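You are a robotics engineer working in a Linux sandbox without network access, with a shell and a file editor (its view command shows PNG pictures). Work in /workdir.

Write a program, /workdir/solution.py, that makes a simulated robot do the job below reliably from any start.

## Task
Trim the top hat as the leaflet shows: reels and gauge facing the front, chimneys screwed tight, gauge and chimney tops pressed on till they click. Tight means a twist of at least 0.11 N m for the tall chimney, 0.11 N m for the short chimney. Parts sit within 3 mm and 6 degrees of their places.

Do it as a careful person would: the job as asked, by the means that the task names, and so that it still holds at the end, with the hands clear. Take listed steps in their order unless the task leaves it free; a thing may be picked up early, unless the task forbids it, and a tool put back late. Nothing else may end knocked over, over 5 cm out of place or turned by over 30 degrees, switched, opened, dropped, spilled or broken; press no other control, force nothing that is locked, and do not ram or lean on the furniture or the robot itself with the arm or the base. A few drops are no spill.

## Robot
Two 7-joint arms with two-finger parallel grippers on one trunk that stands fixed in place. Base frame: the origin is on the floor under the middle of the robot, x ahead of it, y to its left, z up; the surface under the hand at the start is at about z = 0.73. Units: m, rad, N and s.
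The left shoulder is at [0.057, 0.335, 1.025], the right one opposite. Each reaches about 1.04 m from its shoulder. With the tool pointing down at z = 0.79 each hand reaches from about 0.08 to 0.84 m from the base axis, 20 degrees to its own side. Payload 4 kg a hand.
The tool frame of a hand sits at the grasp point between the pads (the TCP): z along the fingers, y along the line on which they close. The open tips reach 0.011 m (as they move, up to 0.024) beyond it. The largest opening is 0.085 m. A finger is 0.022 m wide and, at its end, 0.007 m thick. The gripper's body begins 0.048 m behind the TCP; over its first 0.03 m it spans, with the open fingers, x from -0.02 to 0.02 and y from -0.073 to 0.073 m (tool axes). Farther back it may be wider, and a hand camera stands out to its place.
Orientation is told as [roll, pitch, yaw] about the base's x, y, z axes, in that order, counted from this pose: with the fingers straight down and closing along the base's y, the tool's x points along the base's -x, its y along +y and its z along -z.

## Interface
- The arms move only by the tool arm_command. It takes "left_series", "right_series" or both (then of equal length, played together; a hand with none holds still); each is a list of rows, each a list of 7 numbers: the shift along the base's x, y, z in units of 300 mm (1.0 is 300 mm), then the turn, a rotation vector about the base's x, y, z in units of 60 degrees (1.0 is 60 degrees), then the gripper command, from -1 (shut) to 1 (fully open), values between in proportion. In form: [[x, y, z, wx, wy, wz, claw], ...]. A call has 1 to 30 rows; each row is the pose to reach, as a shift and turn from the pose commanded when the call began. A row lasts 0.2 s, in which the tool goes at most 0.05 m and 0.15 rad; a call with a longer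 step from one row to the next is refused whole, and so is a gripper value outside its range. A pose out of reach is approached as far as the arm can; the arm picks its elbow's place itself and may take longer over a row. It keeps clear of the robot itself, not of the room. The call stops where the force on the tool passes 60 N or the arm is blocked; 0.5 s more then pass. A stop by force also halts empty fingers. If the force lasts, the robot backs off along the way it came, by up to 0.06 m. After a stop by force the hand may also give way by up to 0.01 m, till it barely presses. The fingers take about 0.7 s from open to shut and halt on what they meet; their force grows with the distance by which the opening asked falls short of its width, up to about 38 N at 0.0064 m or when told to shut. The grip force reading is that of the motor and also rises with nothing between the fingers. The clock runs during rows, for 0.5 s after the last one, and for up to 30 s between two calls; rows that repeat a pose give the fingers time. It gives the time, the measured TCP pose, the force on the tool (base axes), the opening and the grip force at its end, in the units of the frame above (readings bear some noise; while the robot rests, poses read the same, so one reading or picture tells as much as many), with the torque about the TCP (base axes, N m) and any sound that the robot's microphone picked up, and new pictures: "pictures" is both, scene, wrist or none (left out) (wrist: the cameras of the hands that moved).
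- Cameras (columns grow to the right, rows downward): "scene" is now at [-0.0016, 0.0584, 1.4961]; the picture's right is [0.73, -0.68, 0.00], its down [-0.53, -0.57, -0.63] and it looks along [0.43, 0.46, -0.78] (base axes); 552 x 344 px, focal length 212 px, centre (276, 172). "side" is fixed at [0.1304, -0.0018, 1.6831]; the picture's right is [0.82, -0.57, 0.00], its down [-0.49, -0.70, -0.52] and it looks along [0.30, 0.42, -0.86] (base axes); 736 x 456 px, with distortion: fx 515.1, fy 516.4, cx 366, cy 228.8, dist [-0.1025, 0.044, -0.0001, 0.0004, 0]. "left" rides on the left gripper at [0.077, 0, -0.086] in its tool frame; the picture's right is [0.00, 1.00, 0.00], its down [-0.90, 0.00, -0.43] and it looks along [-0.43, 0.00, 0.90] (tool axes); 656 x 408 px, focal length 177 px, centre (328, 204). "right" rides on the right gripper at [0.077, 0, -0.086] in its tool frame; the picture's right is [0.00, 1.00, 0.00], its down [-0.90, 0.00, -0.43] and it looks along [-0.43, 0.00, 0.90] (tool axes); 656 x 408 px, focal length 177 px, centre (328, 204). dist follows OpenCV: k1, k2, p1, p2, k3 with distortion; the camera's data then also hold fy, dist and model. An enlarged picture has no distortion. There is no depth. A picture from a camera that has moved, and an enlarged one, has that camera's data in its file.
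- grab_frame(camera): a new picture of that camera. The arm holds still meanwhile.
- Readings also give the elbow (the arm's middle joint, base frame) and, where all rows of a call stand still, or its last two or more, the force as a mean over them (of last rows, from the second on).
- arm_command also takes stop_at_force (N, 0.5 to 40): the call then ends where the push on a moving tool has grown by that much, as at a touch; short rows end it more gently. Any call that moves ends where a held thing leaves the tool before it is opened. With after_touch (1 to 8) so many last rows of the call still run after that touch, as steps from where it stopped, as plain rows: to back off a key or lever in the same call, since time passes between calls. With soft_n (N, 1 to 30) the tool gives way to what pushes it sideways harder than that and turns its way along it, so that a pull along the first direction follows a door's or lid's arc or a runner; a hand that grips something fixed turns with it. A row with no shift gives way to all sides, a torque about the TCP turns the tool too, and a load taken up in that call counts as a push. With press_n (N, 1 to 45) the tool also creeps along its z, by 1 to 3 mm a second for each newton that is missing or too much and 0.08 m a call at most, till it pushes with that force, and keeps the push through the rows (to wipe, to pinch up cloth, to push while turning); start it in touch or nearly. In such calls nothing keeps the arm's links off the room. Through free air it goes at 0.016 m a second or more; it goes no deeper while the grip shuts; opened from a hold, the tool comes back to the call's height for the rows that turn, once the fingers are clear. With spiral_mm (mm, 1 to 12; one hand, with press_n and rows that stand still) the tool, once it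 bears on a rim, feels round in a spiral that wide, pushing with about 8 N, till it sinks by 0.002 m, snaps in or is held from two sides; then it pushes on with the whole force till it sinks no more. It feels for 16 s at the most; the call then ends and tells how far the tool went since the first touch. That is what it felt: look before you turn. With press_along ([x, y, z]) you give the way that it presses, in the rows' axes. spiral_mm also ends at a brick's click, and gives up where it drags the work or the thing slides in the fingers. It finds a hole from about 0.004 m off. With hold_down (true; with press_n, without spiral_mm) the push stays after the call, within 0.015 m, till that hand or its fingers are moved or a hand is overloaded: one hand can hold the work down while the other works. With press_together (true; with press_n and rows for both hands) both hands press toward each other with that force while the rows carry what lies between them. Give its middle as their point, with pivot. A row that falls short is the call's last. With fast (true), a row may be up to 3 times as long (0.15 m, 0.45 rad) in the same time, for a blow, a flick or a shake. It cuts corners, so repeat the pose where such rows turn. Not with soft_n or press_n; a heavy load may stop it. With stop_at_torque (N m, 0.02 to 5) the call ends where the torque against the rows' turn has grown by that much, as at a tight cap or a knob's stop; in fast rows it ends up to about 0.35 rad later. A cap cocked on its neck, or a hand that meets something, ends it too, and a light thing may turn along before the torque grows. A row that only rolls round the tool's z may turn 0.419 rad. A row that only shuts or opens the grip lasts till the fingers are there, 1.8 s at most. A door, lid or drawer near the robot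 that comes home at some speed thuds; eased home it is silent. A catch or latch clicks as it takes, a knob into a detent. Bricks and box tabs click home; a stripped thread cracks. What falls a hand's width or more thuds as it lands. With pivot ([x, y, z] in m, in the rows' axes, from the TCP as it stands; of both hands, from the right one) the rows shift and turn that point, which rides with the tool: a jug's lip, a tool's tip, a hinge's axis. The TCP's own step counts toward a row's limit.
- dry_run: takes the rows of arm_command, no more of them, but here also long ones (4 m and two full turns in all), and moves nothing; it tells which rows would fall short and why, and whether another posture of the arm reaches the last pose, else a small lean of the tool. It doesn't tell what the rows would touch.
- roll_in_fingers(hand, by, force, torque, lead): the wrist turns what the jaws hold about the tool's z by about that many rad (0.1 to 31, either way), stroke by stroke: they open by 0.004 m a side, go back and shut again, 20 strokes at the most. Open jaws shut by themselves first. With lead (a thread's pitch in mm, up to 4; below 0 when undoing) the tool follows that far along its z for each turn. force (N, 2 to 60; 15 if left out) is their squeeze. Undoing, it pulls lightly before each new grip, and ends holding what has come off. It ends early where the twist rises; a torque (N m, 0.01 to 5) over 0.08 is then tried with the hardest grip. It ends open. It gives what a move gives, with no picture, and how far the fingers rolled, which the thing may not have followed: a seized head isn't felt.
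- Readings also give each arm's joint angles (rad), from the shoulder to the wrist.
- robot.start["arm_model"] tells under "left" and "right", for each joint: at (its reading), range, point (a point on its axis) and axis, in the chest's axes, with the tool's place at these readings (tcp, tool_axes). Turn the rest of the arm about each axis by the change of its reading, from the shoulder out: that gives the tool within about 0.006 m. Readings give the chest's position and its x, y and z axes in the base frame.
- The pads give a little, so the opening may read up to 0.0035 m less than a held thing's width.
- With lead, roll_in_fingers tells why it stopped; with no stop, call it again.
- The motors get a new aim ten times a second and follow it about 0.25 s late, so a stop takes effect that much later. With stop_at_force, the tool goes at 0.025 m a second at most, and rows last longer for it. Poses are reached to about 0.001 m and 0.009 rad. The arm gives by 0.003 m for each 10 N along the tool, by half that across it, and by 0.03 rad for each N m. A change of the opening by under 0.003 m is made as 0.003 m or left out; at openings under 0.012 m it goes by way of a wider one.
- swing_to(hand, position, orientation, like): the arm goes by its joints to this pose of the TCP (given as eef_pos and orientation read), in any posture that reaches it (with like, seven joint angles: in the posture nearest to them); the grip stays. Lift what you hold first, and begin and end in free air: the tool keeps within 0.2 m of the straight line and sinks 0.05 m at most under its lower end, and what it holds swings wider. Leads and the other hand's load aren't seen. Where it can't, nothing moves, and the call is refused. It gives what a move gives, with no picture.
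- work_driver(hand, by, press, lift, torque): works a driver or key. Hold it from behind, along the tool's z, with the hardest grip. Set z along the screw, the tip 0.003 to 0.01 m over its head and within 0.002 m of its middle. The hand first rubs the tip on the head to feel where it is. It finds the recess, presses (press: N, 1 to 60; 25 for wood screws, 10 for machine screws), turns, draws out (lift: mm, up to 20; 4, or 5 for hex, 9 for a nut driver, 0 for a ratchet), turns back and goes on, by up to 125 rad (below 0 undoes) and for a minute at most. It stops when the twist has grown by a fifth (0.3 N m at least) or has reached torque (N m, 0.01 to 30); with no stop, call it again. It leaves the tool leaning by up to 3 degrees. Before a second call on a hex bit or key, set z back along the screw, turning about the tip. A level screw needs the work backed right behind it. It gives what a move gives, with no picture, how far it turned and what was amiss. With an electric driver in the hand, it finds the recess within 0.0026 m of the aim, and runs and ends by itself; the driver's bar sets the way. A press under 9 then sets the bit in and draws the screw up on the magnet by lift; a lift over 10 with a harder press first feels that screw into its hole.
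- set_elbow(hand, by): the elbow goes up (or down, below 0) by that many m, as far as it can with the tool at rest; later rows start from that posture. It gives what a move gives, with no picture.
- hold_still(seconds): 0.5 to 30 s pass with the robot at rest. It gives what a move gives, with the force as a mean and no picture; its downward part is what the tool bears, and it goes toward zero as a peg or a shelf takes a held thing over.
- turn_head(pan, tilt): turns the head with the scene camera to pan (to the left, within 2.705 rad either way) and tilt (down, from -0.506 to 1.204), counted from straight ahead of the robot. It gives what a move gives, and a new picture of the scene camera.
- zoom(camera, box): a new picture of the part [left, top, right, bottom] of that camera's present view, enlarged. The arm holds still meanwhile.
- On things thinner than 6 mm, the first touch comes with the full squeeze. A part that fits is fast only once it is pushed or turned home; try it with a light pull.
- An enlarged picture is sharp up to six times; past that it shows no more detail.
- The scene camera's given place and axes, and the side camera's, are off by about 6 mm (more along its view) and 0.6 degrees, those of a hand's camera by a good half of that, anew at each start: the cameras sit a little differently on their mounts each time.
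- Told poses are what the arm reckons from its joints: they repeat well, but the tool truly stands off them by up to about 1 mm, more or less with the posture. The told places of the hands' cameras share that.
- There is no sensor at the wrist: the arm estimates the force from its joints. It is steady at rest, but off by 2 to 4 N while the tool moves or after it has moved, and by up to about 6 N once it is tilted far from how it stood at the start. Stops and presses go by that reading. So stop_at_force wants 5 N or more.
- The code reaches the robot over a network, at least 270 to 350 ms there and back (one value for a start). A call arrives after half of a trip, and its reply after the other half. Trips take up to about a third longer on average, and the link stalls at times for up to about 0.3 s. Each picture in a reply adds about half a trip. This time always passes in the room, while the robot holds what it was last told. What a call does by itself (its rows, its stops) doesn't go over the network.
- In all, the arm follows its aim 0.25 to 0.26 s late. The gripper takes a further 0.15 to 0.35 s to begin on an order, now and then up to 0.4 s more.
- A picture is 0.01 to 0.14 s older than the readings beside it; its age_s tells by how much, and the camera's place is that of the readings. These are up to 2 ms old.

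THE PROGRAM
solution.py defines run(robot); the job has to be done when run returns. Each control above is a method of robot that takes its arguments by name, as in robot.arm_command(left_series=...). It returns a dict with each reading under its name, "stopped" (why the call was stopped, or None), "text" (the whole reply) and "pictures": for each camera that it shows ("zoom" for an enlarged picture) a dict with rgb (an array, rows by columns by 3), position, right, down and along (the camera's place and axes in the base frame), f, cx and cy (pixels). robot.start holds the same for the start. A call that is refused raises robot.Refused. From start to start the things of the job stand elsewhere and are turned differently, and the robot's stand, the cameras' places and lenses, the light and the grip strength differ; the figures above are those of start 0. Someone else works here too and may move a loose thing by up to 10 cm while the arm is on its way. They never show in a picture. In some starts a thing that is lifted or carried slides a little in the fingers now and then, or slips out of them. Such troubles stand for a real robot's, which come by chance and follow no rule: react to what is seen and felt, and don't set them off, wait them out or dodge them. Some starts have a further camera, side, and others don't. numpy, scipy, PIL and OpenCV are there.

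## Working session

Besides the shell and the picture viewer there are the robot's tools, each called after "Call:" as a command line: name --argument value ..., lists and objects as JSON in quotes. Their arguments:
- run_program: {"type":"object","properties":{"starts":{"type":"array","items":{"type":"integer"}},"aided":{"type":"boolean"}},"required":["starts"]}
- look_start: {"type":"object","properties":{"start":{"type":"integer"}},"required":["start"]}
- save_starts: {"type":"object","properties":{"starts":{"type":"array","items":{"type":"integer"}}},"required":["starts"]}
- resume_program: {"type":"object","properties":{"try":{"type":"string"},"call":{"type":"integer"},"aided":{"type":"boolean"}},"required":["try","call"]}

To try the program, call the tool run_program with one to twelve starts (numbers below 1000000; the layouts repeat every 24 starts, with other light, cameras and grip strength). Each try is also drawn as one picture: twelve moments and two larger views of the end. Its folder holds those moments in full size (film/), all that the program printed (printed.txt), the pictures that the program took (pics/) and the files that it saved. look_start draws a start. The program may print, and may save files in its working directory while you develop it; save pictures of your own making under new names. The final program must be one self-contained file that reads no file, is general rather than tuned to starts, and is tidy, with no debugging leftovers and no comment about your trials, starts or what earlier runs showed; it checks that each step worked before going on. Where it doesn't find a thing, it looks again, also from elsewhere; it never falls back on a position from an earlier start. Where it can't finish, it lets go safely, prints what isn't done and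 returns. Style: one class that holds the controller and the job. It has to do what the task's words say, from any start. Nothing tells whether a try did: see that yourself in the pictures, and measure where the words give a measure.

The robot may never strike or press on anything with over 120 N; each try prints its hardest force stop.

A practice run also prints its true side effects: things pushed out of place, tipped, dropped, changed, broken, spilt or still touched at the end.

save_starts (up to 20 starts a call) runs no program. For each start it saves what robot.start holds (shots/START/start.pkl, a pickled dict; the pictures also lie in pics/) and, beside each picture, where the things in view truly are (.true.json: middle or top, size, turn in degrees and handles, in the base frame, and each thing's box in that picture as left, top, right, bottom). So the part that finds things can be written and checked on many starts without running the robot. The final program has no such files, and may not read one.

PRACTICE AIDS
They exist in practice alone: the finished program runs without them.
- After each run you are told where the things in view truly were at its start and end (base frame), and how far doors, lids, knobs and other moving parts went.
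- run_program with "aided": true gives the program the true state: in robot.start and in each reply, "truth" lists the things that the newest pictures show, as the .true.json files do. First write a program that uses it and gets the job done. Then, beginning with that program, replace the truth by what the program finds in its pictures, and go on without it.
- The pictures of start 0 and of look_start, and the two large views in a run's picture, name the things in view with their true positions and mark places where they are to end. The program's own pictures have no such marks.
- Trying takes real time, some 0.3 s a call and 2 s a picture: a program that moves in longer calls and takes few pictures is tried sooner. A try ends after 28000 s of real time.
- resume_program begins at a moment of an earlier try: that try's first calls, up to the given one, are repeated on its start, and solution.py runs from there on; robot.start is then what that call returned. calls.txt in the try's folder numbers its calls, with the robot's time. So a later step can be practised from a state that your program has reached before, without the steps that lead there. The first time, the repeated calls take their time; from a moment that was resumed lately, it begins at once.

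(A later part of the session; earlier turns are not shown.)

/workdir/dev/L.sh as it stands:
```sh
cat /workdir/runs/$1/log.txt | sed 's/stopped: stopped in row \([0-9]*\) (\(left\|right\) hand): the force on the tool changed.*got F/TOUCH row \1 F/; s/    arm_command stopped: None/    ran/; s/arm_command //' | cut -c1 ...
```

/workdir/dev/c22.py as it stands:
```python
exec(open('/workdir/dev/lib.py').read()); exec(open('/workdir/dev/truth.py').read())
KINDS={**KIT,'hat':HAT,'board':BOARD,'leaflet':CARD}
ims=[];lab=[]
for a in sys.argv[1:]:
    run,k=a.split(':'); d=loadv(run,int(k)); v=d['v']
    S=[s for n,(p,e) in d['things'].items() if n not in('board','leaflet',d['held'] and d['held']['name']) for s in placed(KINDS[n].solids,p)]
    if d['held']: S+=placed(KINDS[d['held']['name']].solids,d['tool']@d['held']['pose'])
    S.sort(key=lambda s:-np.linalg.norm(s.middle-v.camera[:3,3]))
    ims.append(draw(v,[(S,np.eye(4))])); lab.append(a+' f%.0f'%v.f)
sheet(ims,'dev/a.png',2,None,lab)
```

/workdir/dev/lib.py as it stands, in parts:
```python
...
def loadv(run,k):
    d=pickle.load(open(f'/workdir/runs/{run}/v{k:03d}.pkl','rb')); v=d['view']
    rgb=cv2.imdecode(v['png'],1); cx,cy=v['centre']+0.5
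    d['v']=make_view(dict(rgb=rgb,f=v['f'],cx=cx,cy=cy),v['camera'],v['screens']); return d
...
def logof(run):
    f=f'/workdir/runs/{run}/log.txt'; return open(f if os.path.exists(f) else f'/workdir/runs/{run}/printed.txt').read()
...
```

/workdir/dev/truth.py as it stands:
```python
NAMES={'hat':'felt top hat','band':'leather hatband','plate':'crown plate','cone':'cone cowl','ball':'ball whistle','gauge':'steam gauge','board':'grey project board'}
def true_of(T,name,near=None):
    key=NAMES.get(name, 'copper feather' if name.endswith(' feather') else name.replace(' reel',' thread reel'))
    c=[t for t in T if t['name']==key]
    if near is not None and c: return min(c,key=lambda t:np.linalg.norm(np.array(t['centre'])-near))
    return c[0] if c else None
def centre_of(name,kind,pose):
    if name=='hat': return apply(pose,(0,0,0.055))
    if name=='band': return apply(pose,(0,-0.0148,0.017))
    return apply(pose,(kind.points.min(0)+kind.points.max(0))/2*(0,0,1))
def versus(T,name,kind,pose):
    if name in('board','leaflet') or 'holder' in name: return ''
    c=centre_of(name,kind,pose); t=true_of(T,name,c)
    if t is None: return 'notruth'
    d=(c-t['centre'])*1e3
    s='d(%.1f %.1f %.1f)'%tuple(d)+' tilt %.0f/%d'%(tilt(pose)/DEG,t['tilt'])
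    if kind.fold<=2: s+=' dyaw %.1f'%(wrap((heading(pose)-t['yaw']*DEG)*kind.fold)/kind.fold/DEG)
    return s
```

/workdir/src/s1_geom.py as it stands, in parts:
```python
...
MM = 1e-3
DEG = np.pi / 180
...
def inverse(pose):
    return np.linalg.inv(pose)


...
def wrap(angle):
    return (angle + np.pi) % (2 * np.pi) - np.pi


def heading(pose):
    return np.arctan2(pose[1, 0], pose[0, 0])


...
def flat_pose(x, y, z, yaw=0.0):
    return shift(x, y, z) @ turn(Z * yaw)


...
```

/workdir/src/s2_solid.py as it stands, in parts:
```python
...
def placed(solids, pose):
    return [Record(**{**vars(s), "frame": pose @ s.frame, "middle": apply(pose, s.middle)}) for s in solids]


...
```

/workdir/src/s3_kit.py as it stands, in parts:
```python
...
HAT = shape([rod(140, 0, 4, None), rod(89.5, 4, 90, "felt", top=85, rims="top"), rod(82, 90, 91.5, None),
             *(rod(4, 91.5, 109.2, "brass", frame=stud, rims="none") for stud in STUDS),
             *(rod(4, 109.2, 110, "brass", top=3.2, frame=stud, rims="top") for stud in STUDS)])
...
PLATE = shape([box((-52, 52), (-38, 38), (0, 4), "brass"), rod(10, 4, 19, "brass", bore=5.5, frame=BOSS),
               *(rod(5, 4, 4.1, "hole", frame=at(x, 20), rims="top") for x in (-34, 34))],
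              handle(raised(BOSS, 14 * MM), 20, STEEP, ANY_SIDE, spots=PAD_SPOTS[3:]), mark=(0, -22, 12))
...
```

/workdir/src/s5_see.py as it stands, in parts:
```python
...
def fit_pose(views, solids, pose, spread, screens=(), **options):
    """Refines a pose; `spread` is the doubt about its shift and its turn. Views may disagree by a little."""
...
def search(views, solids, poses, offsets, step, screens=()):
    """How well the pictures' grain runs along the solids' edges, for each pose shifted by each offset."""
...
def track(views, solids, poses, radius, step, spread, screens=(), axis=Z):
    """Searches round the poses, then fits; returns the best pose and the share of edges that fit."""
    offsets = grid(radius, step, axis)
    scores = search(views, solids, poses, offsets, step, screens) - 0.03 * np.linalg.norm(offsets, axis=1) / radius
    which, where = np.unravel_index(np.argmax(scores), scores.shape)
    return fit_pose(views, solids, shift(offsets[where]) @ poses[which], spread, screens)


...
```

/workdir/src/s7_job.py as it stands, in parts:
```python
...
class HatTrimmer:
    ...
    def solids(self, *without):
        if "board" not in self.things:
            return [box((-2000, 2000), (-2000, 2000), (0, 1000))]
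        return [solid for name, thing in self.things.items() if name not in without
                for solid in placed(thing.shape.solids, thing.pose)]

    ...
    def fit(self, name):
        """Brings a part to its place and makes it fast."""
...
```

```bash
cd /workdir; OMP_NUM_THREADS=1 python3 dev/c22.py 039_start32:117 039_start32:118 039_start32:142 039_start32:143 039_start27:69 039_start27:70
```

```text
(no output)
```

View /workdir/dev/a.png

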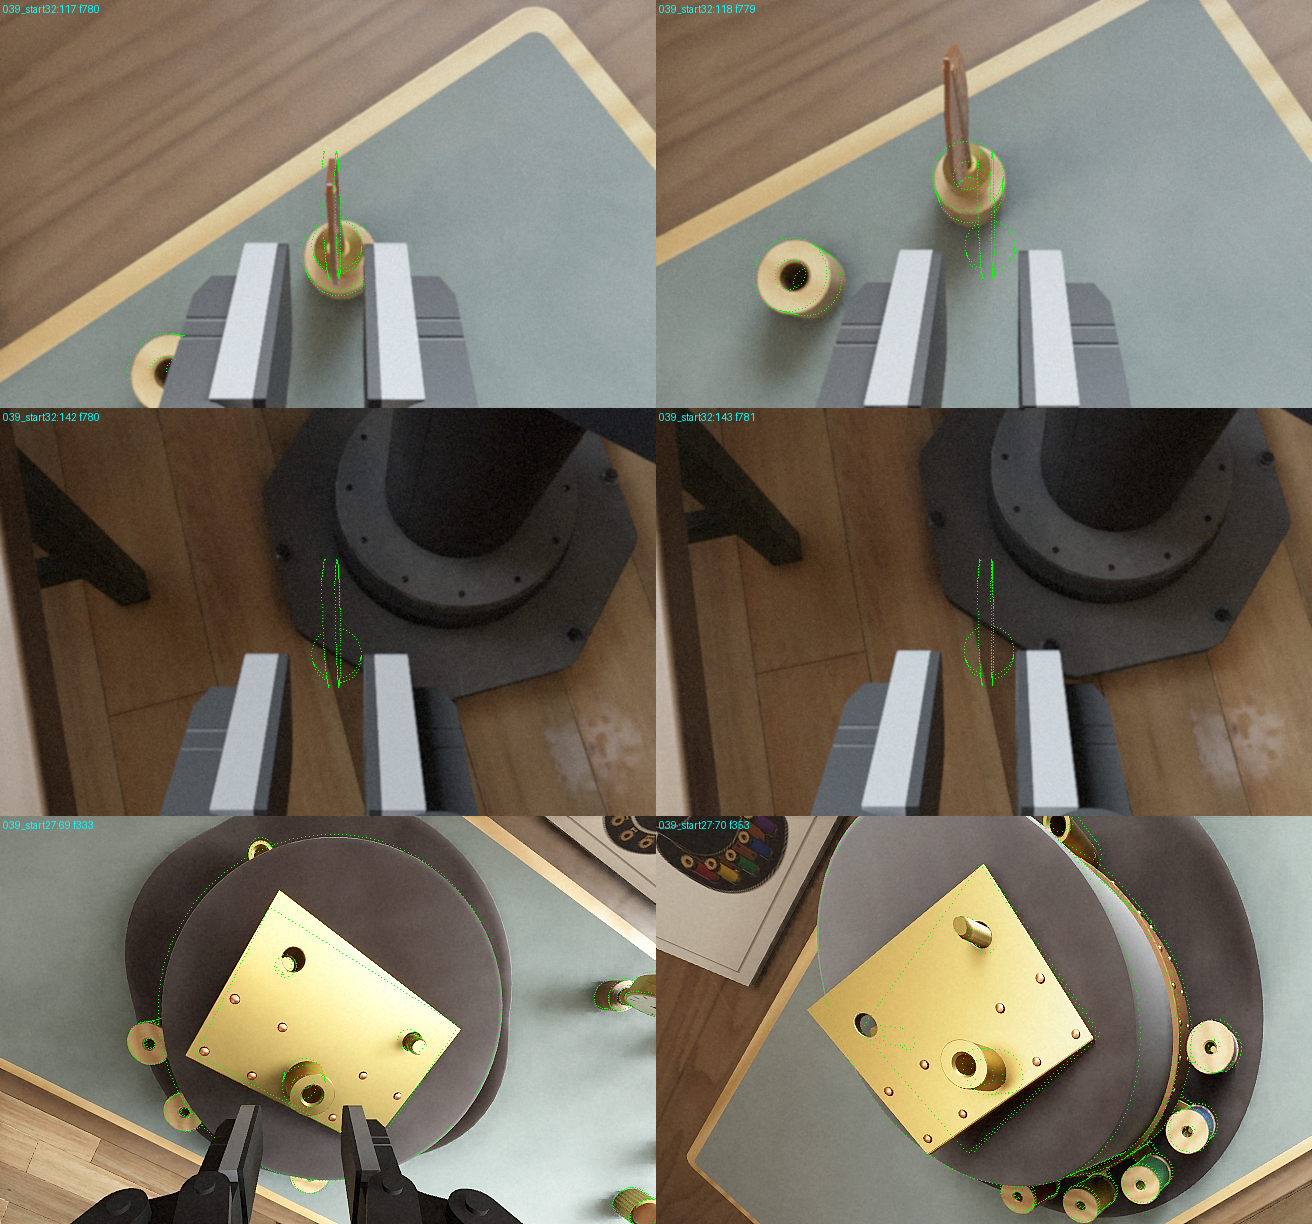

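```bash
cd /workdir; sh dev/L.sh 039_start35 190 | grep -v "^\[.*ref v\|grip \|PLAN.*reel" | sed -n '1,/BRING red/p;/BRING plate/,$p' | cut -c1-175
```

```text
[1|8] swing right [-1.84  0.47 -1.84  1.67  0.46  1.6   0.05] psi 43
[2|17] swing left [-1.84  0.48 -1.84  1.67  0.46  1.61  0.04] psi 43
[4|20] hat d(2.9 -4.7 -0.0) tilt 0/0 dyaw -1.0
[10|33] calibrated left ['left'] [-2.8  1.7 -3.8] [-0.26 -0.14  0.03] d(0.5 -0.8 -0.0) tilt 0/0 dyaw -0.8
[13|39] card v5 0.87 [  3. 186.] -0.4
[28|56] round 6 17 left [ 130. -110.] ['band', 'red reel', 'yellow reel', 'green reel', 'blue reel']
[32|93] close 18 19 left [339.  14.] ['band', 'short chimney', 'gauge']
[36|109] close 20 21 left [199.  94.] ['band', 'gauge']
[40|146] round 22 23 left [-320.    0.] ['band']
[40|146]   ok plae 0.77 rigr 0.64 lefr 0.60 cone 0.84 blul 0.70 redl 0.77 purl 0.71 taly 0.72 grel 0.77 yell 0.73 ball 0.81 shoy 0.59 gaue 0.50 band 0.61 missing []
[40|146] BRING band
[40|146] PLAN band left lean 20/20 w 56.7  0.1s
[42|152]   locate v24 band True 0.67 0.67 moved [ 1.3 -0.1  0. ] 0.3 err d(0.2 -0.6 0.0) tilt 0/0 dyaw -0.3
[50|169]   inhand v26  true-est tool [ 0.2 -0.8  0.9] tilt 0/0
[51|169]   locate v27 hat True 0.72 0.73 moved [-0.9  0.7  0. ] 1.1 err d(-0.4 -0.2 -0.0) tilt 0/0 dyaw -1.9
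[53|179]   put: above goal [-0.8 -0.1  0.3]
[56|182]   locate v28 hat True 0.64 0.63 moved [0.1 0.4 0. ] 0.0 err d(-0.3 0.2 -0.0) tilt 0/0 dyaw -1.9
[56|182]   seating v28 band True 0.71 0.71 0.41 TRUE in hat [  0 -16  21] foot 4 yaw -2 tilt 0
[56|182] BRING red reel
[144|356] BRING plate
[144|356] PLAN plate left lean 0/0 w 20.0  0.2s
[146|360]   locate v57 plate True 0.78 0.78 moved [0.3 0.  0. ] 0.1 err d(-0.4 0.3 0.5) tilt 0/0 dyaw -0.4
[153|372]   inhand v59  true-est tool [ 0.2 -0.2  0.1] tilt 0/0
[154|372]   locate v60 hat True 0.68 0.68 0.64 moved [-1.8 -1.4  0. ] 0.1 err d(-0.7 -0.3 -0.0) tilt 0/0 dyaw -2.0
[156|380]   put: above goal [-0.   0.3 -0.5]
[159|383]   locate v61 hat True 0.68 0.68 0.78 moved [0.8 0.2 0. ] 0.3 err d(0.1 -0.0 -0.0) tilt 0/0 dyaw -2.3
[159|383]   seating v61 plate True 0.86 0.86 0.54 TRUE in hat [ -1  -4 101] foot 92 yaw 0 tilt 0
[159|383] BRING short chimney
[159|383] PLAN short chimney left lean 16/16 w 26.0 (stop) 1.4s
[161|388]   locate v62 short chimney True 0.59 0.59 moved [ 0.6  0.  -0.1] 0.4 err d(0.6 -0.8 0.2) tilt 92/91
[168|400]   inhand v64  true-est tool [-0.3  0.4 -0.3] tilt 89/91
[170|405]   put: above goal [ 0.6  0.4 -0.7]
[172|408] BRING short chimney
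[172|408] PLAN short chimney left lean 61/30 w 27.5  0.2s
[174|411]   locate v65 short chimney True 0.68 0.68 moved [ 1.2 -0.8 -0.8] 1.7 err d(-0.5 -0.2 -0.0) tilt 91/91
[181|425]   inhand v67  true-est tool [ 0.8  0.4 -0.8] tilt 1/0
[182|425]   locate v68 hat True 0.58 0.58 0.47 moved [0.1 0.3 0. ] 0.1 err d(0.2 0.2 -0.0) tilt 0/0 dyaw -2.2
[184|431]   put: above goal [0.7 0.4 2.8]
[187|434]   locate v69 hat True 0.50 0.50 0.50 moved [ 0.7 -1.2  0. ] 0.1 err d(0.9 -1.0 -0.0) tilt 0/0 dyaw -2.2
[187|434]   seating v69 short chimney True 0.65 0.65 0.21 TRUE in hat [ 33  16 122] foot 99 yaw 73 tilt 0
[187|434] SCREW short chimney
[190|442]   locate v70 short chimney True 0.62 0.62 0.63 moved [0.6 1.3 0. ] 2.1 err d(-0.4 -1.1 0.3) tilt 0/0
[222|561]   locate v71 plate True 0.53 0.53 0.64 moved [1.3 0.2 0. ] 3.3 err d(-1.1 0.5 -0.0) tilt 0/0 dyaw 0.2
[222|561]   twists 0 0.61 0.33! lean 0 TRUE in hat [ 34  16 118] foot 95 yaw 46 tilt 0 hat -91.0
[222|561] BRING tall chimney
[222|561] PLAN tall chimney left lean 0/0 w 27.5  0.3s
[224|566]   locate v72 tall chimney True 0.76 0.76 moved [ 0.3 -0.2  0. ] 0.0 err d(-0.5 -0.5 -0.0) tilt 0/0
[231|580]   inhand v74  true-est tool [ 0.2 -0.3 -0.5] tilt 1/0
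[232|580]   locate v75 hat True 0.48 0.49 0.52 moved [1.1 0.1 0. ] 0.1 err d(-0.3 -0.3 -0.0) tilt 0/0 dyaw -1.5
[234|587]   put: above goal [-0.5  0.1  3.3]
[237|591]   locate v76 hat True 0.63 0.62 0.82 moved [1.  0.1 0. ] 0.2 err d(0.7 -0.2 -0.0) tilt 0/0 dyaw -1.8
[237|591]   seating v76 tall chimney True 0.70 0.71 0.51 TRUE in hat [-34  16 133] foot 99 yaw 43 tilt 0
[237|591] SCREW tall chimney
[240|598]   locate v77 tall chimney True 0.59 0.59 0.69 moved [-1.2  0.1  0. ] 1.9 err d(-0.1 -0.9 0.3) tilt 0/0
[274|726]   locate v78 plate True 0.50 0.53 0.39 moved [0.5 1.  0. ] 2.9 err d(-2.6 -0.9 -0.0) tilt 0/0 dyaw 1.9
[274|726]   twists 0 0.61 0.61 0.04! lean 0 TRUE in hat [-35  16 129] foot 95 yaw 22 tilt 0 hat -92.0
[274|726] BRING cone
[274|726] PLAN cone left lean 0/0 w 34.0  0.2s
[276|734]   locate v79 cone True 0.94 0.94 moved [ 1.  -0.5  0. ] 0.0 err d(-0.2 0.4 -0.0) tilt 0/0
[283|746]   inhand v81 SLID [-2.9  3.8 -7.1] true-est tool [ 3.   0.2 -3.6] tilt 0/7
[284|746]   locate v82 tall chimney True 0.57 0.57 0.63 moved [1.  0.7 0. ] 1.4 err d(-0.0 -0.3 0.5) tilt 0/0
[286|751]     TOUCH row 5 F [-0.7 -0.5  2.2] 
[287|753]     TOUCH row 3 F [0.  0.8 0.8] 
[288|754]     TOUCH row 3 F [0.  1.4 0.9] 
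[291|757]   inhand v83 SLID [-0.4  0.3 -9.1] true-est tool [ 2.9 -1.  -4.1] tilt 2/9
[292|757]   locate v84 tall chimney True 0.58 0.58 0.66 moved [-0.2 -0.6  0. ] 0.3 err d(-0.3 -0.9 0.5) tilt 0/0
[294|764]     TOUCH row 6 F [-0.4  0.5  2. ] 
[295|766]     TOUCH row 3 F [0.  0.  0.8] 
[296|767]   put: above goal [-0.4 -0.1 -2.4]
[299|770]   locate v85 tall chimney True 0.60 0.60 0.67 moved [1.2 0.2 0. ] 0.4 err d(0.9 -0.6 0.5) tilt 0/0
[299|770]   seating v85 cone True 0.79 0.79 0.44 TRUE in hat [-35  16 166] foot 154 yaw -92 tilt 0
[299|770] PRESS cone
[301|774]   locate v86 cone True 0.58 0.58 0.75 moved [-1.3 -0.3  0. ] 0.3 err d(-0.3 -0.9 -0.0) tilt 0/0
[306|781]     ran F [-1.3 -1.8 15.6] ['heard: snap']
[307|783]   pressed lean 0 True
[307|783] BRING ball
[307|783] PLAN ball left lean 0/0 w 22.0  0.2s
[309|788]   locate v87 ball True 0.46 0.37 moved [1.2 0.4 0. ] 0.0 err d(-0.2 -0.2 0.2) tilt 0/0
[316|801]   inhand v89  true-est tool [0.7 0.  0.2] tilt 1/0
[317|801]   locate v90 short chimney True 0.52 0.52 0.49 moved [-0.9 -0.4  0. ] 1.7 err d(-1.5 -0.3 0.5) tilt 0/0
[319|806]   put: above goal [ 0.5  0.3 -0.1]
[322|809]   locate v91 short chimney True 0.58 0.58 0.47 moved [ 0.2 -1.   0. ] 0.0 err d(-1.3 -1.3 0.5) tilt 0/0
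[322|809]   seating v91 ball True 0.76 0.76 0.46 TRUE in hat [ 34  16 145] foot 132 yaw 71 tilt 0
[322|809] PRESS ball
[324|812]   locate v92 ball True 0.56 0.56 0.58 moved [-0.3  0.5  0. ] 0.1 err d(-1.6 -0.8 0.2) tilt 0/0
[329|820]     ran F [-1.6  0.9 18.5] ['heard: snap']
[330|822]   pressed lean 1 True
[330|822] BRING gauge
[330|822] TROUBLE no way to bring the gauge to its place
[330|822] BRING gauge
[330|822] TROUBLE no way to bring the gauge to its place
[330|822] BRING gauge
[330|822] TROUBLE no way to bring the gauge to its place
[330|822] BRING gauge
[330|822] TROUBLE no way to bring the gauge to its place
[332|829] swing left [-1.84  0.48 -1.85  1.67  0.46  1.61  0.04] psi 44
```

```bash
cd /workdir; cat > dev/c38.py <<'E'
exec(open('/workdir/dev/c26.py').read().split("if __name__")[0])
for run in sorted(glob.glob('/workdir/runs/03[2-9]_start*')):
    run=os.path.basename(run)
    if not os.path.exists(f'runs/{run}/log.txt'): continue
    m=re.search(r'BRING plate\n.*?ref v(\d+).*?inhand v(\d+).*?locate v(\d+) hat',logof(run),re.S)
    if not m: continue
    out=[]
    for k in m.groups():
        d=loadv(run,int(k)); v=d['v']; P=d['tool']@d['held']['pose']
        q,sh=fit_pose([v],PLATE.solids,P,[2*MM,2*MM,.3*MM,.3*DEG,.3*DEG,2*DEG]); t=true_of(d['truth'],'plate')
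        e=inverse(P)@q; out.append('v%s %.2f fit(%.1f %.1f %.1f°) true yaw %+.1f'%(k,sh,*e[:2,3]*1e3,heading(e)/DEG,wrap(t['yaw']*DEG-heading(P))/DEG))
    H=d['things']['hat'][0]; t=true_of(d['truth'],'hat'); sc=placed(PLATE.solids,P)
    q,sh=track([v],HAT.solids[3:],[H],0.004,MM,[2*MM,2*MM,.1*MM,.1*DEG,.1*DEG,2*DEG],sc); e=inverse(flat_pose(*t['centre'][:2],0.739,t['yaw']*DEG))@q
    print(run,*out,'| studs %.2f err (%.1f %.1f %.1f°)'%(sh,*e[:2,3]*1e3,heading(e)/DEG),sep='  ')
E
OMP_NUM_THREADS=1 python3 dev/c38.py;  OMP_NUM_THREADS=1 python3 dev/c22.py 039_start27:67 039_start27:68 039_start35:81 039_start35:83
```

```text
032_start0  v51 0.79 fit(-0.1 -0.2 -0.1°) true yaw -0.1  v52 0.74 fit(-0.0 -0.2 -0.1°) true yaw -0.6  v53 0.74 fit(-0.0 -0.2 -0.1°) true yaw -0.6  | studs 0.76 err (-0.5 0.2 0.1°)
032_start1  v64 0.77 fit(0.6 -0.2 -0.6°) true yaw -1.2  v65 0.73 fit(0.8 -0.2 -0.7°) true yaw -0.5  v66 0.72 fit(0.7 -0.2 -0.7°) true yaw -0.5  | studs 0.67 err (-0.9 0.3 0.6°)
032_start2  v60 0.84 fit(-0.2 -0.6 -0.2°) true yaw -0.3  v61 0.83 fit(-0.2 -0.5 -0.2°) true yaw -1.6  v62 0.99 fit(-0.2 -0.5 -0.2°) true yaw -1.6  | studs 0.63 err (-2.1 -0.5 0.5°)
038_start9  v30 0.82 fit(0.2 0.3 -0.0°) true yaw -0.0  v31 0.81 fit(0.3 0.5 -0.1°) true yaw -0.3  v32 0.82 fit(0.4 0.5 -0.0°) true yaw -0.3  | studs 0.74 err (-0.7 -0.3 0.2°)
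039_start27  v66 0.78 fit(-0.1 -0.4 0.0°) true yaw -0.2  v67 0.81 fit(-0.0 -0.4 -0.1°) true yaw +0.5  v68 0.89 fit(-0.0 -0.3 -0.1°) true yaw +0.5  | studs 0.68 err (0.6 0.3 -0.7°)
039_start32  v66 0.80 fit(-0.1 -0.0 -0.3°) true yaw -0.1  v67 0.81 fit(-0.1 -0.0 -0.3°) true yaw +0.1  v68 0.96 fit(-0.1 -0.0 -0.3°) true yaw +0.1  | studs 0.66 err (0.4 -1.0 -0.2°)
039_start35  v58 0.79 fit(-0.2 0.1 0.2°) true yaw +0.4  v59 0.80 fit(-0.2 0.1 0.3°) true yaw +0.7  v60 0.86 fit(-0.2 0.1 0.3°) true yaw +0.7  | studs 0.91 err (0.1 0.1 -0.3°)
```

View /workdir/dev/a.png

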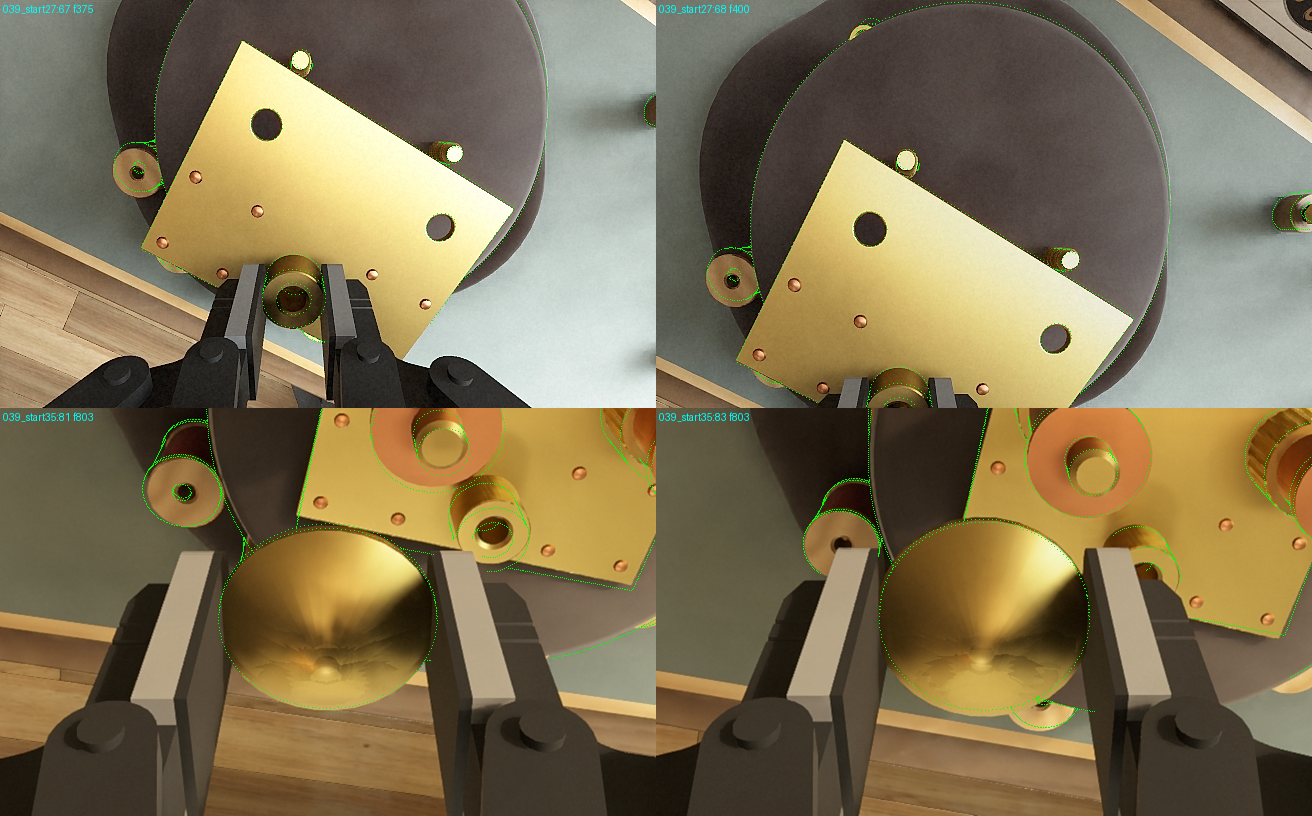

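```bash
cd /workdir; wc -l src/*; cat dev/build.sh; cat src/s1*.py src/s2*.py
```

```text
   89 src/s1_geom.py
  179 src/s2_solid.py
  108 src/s3_kit.py
  128 src/s4_motion.py
  201 src/s5_see.py
  207 src/s6_find.py
  928 src/s7_job.py
 1840 total
#!/bin/sh
cd /workdir; cat src/s*.py > solution.py
if [ $# -gt 0 ]; then cat dev/truth.py dev/log.py >> solution.py; for f in "$@"; do [ "$f" = log ] || cat dev/$f.py >> solution.py; done; fi
python3 -c "compile(open('solution.py').read(),'s','exec')"
"""Trims the top hat as its leaflet shows, with two arms and their hand cameras."""
import contextlib
import functools
import itertools
from types import SimpleNamespace as Record

import cv2
import numpy as np
from scipy.spatial.transform import Rotation

MM = 1e-3
DEG = np.pi / 180
X, Y, Z = np.eye(3)
FINGERS_DOWN = np.diag([-1.0, 1.0, -1.0, 1.0])


# ---------------------------------------------------------------- rigid motions (4 x 4 matrices)

def shift(*vector):
    pose = np.eye(4)
    pose[:3, 3] = np.ravel(vector)
    return pose


def turn(rotvec, about=(0, 0, 0)):
    pose = np.eye(4)
    pose[:3, :3] = Rotation.from_rotvec(rotvec).as_matrix()
    pose[:3, 3] = about - pose[:3, :3] @ about
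    return pose


def inverse(pose):
    return np.linalg.inv(pose)


def apply(pose, points):
    return np.asarray(points) @ pose[:3, :3].T + pose[:3, 3]


def unit(vector):
    return vector / (np.linalg.norm(vector, axis=-1, keepdims=True) + 1e-12)


def wrap(angle):
    return (angle + np.pi) % (2 * np.pi) - np.pi


def heading(pose):
    return np.arctan2(pose[1, 0], pose[0, 0])


def tilt(pose):
    return np.arccos(np.clip(pose[2, 2], -1, 1))


def flat_pose(x, y, z, yaw=0.0):
    return shift(x, y, z) @ turn(Z * yaw)


def difference(start, end):
    """Shift and rotation vector, in the base's axes, that lead from one pose to another."""
    return end[:3, 3] - start[:3, 3], Rotation.from_matrix(end[:3, :3] @ start[:3, :3].T).as_rotvec()


def nudge(pose, step):
    """The pose shifted by step[:3] and turned about its own origin by step[3:]."""
    return shift(step[:3]) @ turn(step[3:], pose[:3, 3]) @ pose


def between(start, end, share):
    return nudge(start, np.concatenate(difference(start, end)) * share)


def line(start, end):
    """Poses from start to end, at most 15 mm and 0.1 rad apart."""
    move, spin = difference(start, end)
    count = int(max(np.linalg.norm(move) / 0.015, np.linalg.norm(spin) / 0.1)) + 2
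    return [between(start, end, share) for share in np.linspace(0, 1, count)]


def raised(pose, height):
    return shift(0, 0, height) @ pose


def backed(pose, length):
    """A tool pose drawn back along its fingers."""
    return pose @ shift(0, 0, -length)



# ---------------------------------------------------------------- solids (made in mm, kept in m)

def at(x, y, z=0.0, yaw=0.0):
    return flat_pose(x * MM, y * MM, z * MM, yaw * DEG)


def polar(radius, angle, z=0.0):
    return at(0, 0, z, angle) @ at(radius, 0)


def rod(radius, z0, z1, stuff, top=None, bore=0.0, frame=np.eye(4), rims="both"):
    """A cylinder, cone or tube round the z axis of `frame`; `rims` names the ends that show an edge."""
    top = radius if top is None else top
    return Record(round=True, frame=frame, z=(z0 * MM, z1 * MM), r=(radius * MM, top * MM), bore=bore * MM,
                  stuff=stuff, rims=rims, middle=apply(frame, Z * (z0 + z1) / 2 * MM),
                  size=np.hypot(max(radius, top), (z1 - z0) / 2) * MM)


def sphere(radius, z, stuff):
    """A ball: it takes up the room of a cylinder and is seen as a disc that faces the eye."""
    return rod(radius, z - radius, z + radius, stuff, rims="ball")


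def slab(points, z0, z1, stuff, frame=np.eye(4)):
    """A prism on the convex hull of the points."""
    corners = cv2.convexHull(np.float32(points))[:, 0].astype(float) * MM
    sides = unit(np.roll(corners, -1, 0) - corners)
    normals = np.column_stack([sides[:, 1], -sides[:, 0]])
    middle = corners.mean(0)
    return Record(round=False, frame=frame, z=(z0 * MM, z1 * MM), corners=corners, normals=normals,
                  offsets=np.sum(normals * corners, 1), stuff=stuff, rims="both",
                  middle=apply(frame, [*middle, (z0 + z1) / 2 * MM]),
                  size=np.hypot(np.linalg.norm(corners - middle, axis=1).max(), (z1 - z0) / 2 * MM))


def box(xs, ys, zs, stuff=None, frame=np.eye(4)):
    return slab(list(itertools.product(xs, ys)), *zs, stuff, frame)


def placed(solids, pose):
    return [Record(**{**vars(s), "frame": pose @ s.frame, "middle": apply(pose, s.middle)}) for s in solids]


def local(solid, points):
    return (points - solid.frame[:3, 3]) @ solid.frame[:3, :3]


def distance(solid, points):
    """How far points are outside a solid; below zero inside it."""
    q = local(solid, points)
    (z0, z1), z = solid.z, q[..., 2]
    if solid.round:
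        radial = np.hypot(q[..., 0], q[..., 1])
        wall = radial - np.interp(z, solid.z, solid.r)
        side = np.maximum(wall, solid.bore - radial) if solid.bore else wall
    else:
        side = np.max(q[..., :2] @ solid.normals.T - solid.offsets, -1)
    end = np.maximum(z0 - z, z - z1)
    return np.hypot(np.maximum(side, 0), np.maximum(end, 0)) + np.minimum(np.maximum(side, end), 0)


def clearance(points, solids, limit=20 * MM):
    """The least distance from the points to the solids, or the limit if that is less."""
    low, high = points.min(0) - limit, points.max(0) + limit
    for solid in solids:
        if np.all((solid.middle + solid.size > low) & (solid.middle - solid.size < high)):
            near = points[np.sum((points - solid.middle) ** 2, 1) < (solid.size + max(limit, 0)) ** 2]
            if len(near):
                limit = min(limit, distance(solid, near).min())
    return limit


def facing(solid, eye):
    """The solid as the eye sees it."""
    if solid.rims != "ball":
        return solid
    way = unit(eye - solid.middle)
    frame = shift(solid.middle) @ turn(unit(np.cross(Z, way)) * np.arccos(way[2]))
    return rod(solid.r[0] / MM, 0, 1, solid.stuff, frame=frame, rims="foot")


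def hidden(solids, points, eye, margin=0.15 * MM):
    """Which points have one of the solids between them and the eye."""
    result = np.zeros(len(points), bool)
    sight = unit(points - eye)
    for solid in solids:
        near = np.linalg.norm(np.cross(solid.middle - eye, sight), axis=1) < solid.size
        index = np.flatnonzero(near & ~result)
        if not len(index):
            continue
        solid = facing(solid, eye)
        start = local(solid, points[index])
        ray = local(solid, eye) - start + 1e-12
        ends = (np.array([[solid.z[0] + margin], [solid.z[1] - margin]]) - start[:, 2]) / ray[:, 2]
        enter, leave = np.maximum(ends.min(0), 0), np.minimum(ends.max(0), 1)
        if solid.round:
            slope = (solid.r[1] - solid.r[0]) / (solid.z[1] - solid.z[0])
            wall, growth = solid.r[0] - margin + slope * (start[:, 2] - solid.z[0]), slope * ray[:, 2]
            square = np.sum(ray[:, :2] ** 2, 1) - growth ** 2 + 1e-15
            closest = (wall * growth - np.sum(start[:, :2] * ray[:, :2], 1)) / square
            t = np.array([enter, leave, np.clip(closest, enter, np.maximum(enter, leave))])
            radial = np.hypot(start[:, 0] + t * ray[:, 0], start[:, 1] + t * ray[:, 1])
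            hit = np.any(radial < wall + t * growth, 0) & (radial.max(0) > solid.bore + margin * bool(solid.bore))
        else:
            rate = ray[:, :2] @ solid.normals.T
            t = (solid.offsets - margin - start[:, :2] @ solid.normals.T) / rate
            enter = np.maximum(enter, np.where(rate < 0, t, 0).max(1))
            leave = np.minimum(leave, np.where(rate > 0, t, 1).min(1))
            hit = True
        result[index] = hit & (enter < leave)
    return result


def circle(radius, z, spacing):
    angle = np.linspace(0, 2 * np.pi, max(8, int(2 * np.pi * radius / spacing)), endpoint=False)
    c, s = np.cos(angle), np.sin(angle)
    return np.column_stack([radius * c, radius * s, z + 0 * c]), np.column_stack([-s, c, 0 * c])


def segment(start, end, spacing):
    count = int(np.linalg.norm(end - start) / spacing + 0.5)
    share = (np.arange(count)[:, None] + 0.5) / max(count, 1)
    return start + share * (end - start), np.tile(unit(end - start), (count, 1))


def outline(solid, eye, spacing):
    """Points on a solid's rims and on its silhouette from the eye, with the direction of the edge."""
    ends = {"both": (0, 1), "foot": (0,), "top": (1,), "none": ()}[solid.rims]
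    lines = [(np.zeros((0, 3)), np.zeros((0, 3)))]
    if solid.round:
        for end in ends:
            lines += [circle(r, solid.z[end], spacing) for r in (solid.r[end], solid.bore) if r]
        e = local(solid, eye)
        slope = (solid.r[1] - solid.r[0]) / (solid.z[1] - solid.z[0])
        cosine = (solid.r[0] + slope * (e[2] - solid.z[0])) / (np.hypot(e[0], e[1]) + 1e-9)
        if abs(cosine) < 1:
            for angle in np.arctan2(e[1], e[0]) + np.arccos(cosine) * np.array([1, -1]):
                a, b = (np.array([r * np.cos(angle), r * np.sin(angle), z]) for r, z in zip(solid.r, solid.z))
                lines.append(segment(a, b, spacing))
    else:
        for a, b in zip(solid.corners, np.roll(solid.corners, -1, 0)):
            lines += [segment(np.r_[a, solid.z[end]], np.r_[b, solid.z[end]], spacing) for end in ends]
    points, directions = (np.concatenate(column) for column in zip(*lines))
    return apply(solid.frame, points), directions @ solid.frame[:3, :3].T


def edges(solids, eye, spacing, screens=()):
    """The edges of the solids that the eye can see past the solids themselves and the screens."""
    lines = [outline(facing(solid, eye), eye, spacing) for solid in solids if solid.stuff]
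    points, directions = (np.concatenate(column) for column in zip(*lines))
    shown = ~hidden([*solids, *screens], points, eye)
    return points[shown], directions[shown]


def surface(solid, spacing):
    """Points spread over a solid's side and ends."""
    levels = np.linspace(*solid.z, max(2, int(np.ceil((solid.z[1] - solid.z[0]) / spacing)) + 1))
    if solid.round:
        rings = [(np.interp(z, solid.z, solid.r), z) for z in levels]
        rings += [(r, z) for z, wall in zip(solid.z, solid.r)
                  for r in np.arange(wall - spacing, solid.bore, -spacing)]
        points = np.concatenate([circle(r, z, spacing)[0] for r, z in rings])
    else:
        corners = solid.corners
        rim = np.concatenate([np.linspace(a, b, int(np.ceil(np.linalg.norm(b - a) / spacing)), endpoint=False)
                              for a, b in zip(corners, np.roll(corners, -1, 0))])
        axes = [np.arange(low + spacing / 2, high, spacing) for low, high in zip(corners.min(0), corners.max(0))]
        face = np.stack(np.meshgrid(*axes), -1).reshape(-1, 2)
        face = face[np.max(face @ solid.normals.T - solid.offsets, 1) < 0]
        layers = [(rim, z) for z in levels] + [(face, z) for z in solid.z]
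        points = np.concatenate([np.column_stack([flat, np.full(len(flat), z)]) for flat, z in layers])
    return apply(solid.frame, points)


def skin(solids, spacing):
    return np.concatenate([surface(solid, spacing) for solid in solids])
```

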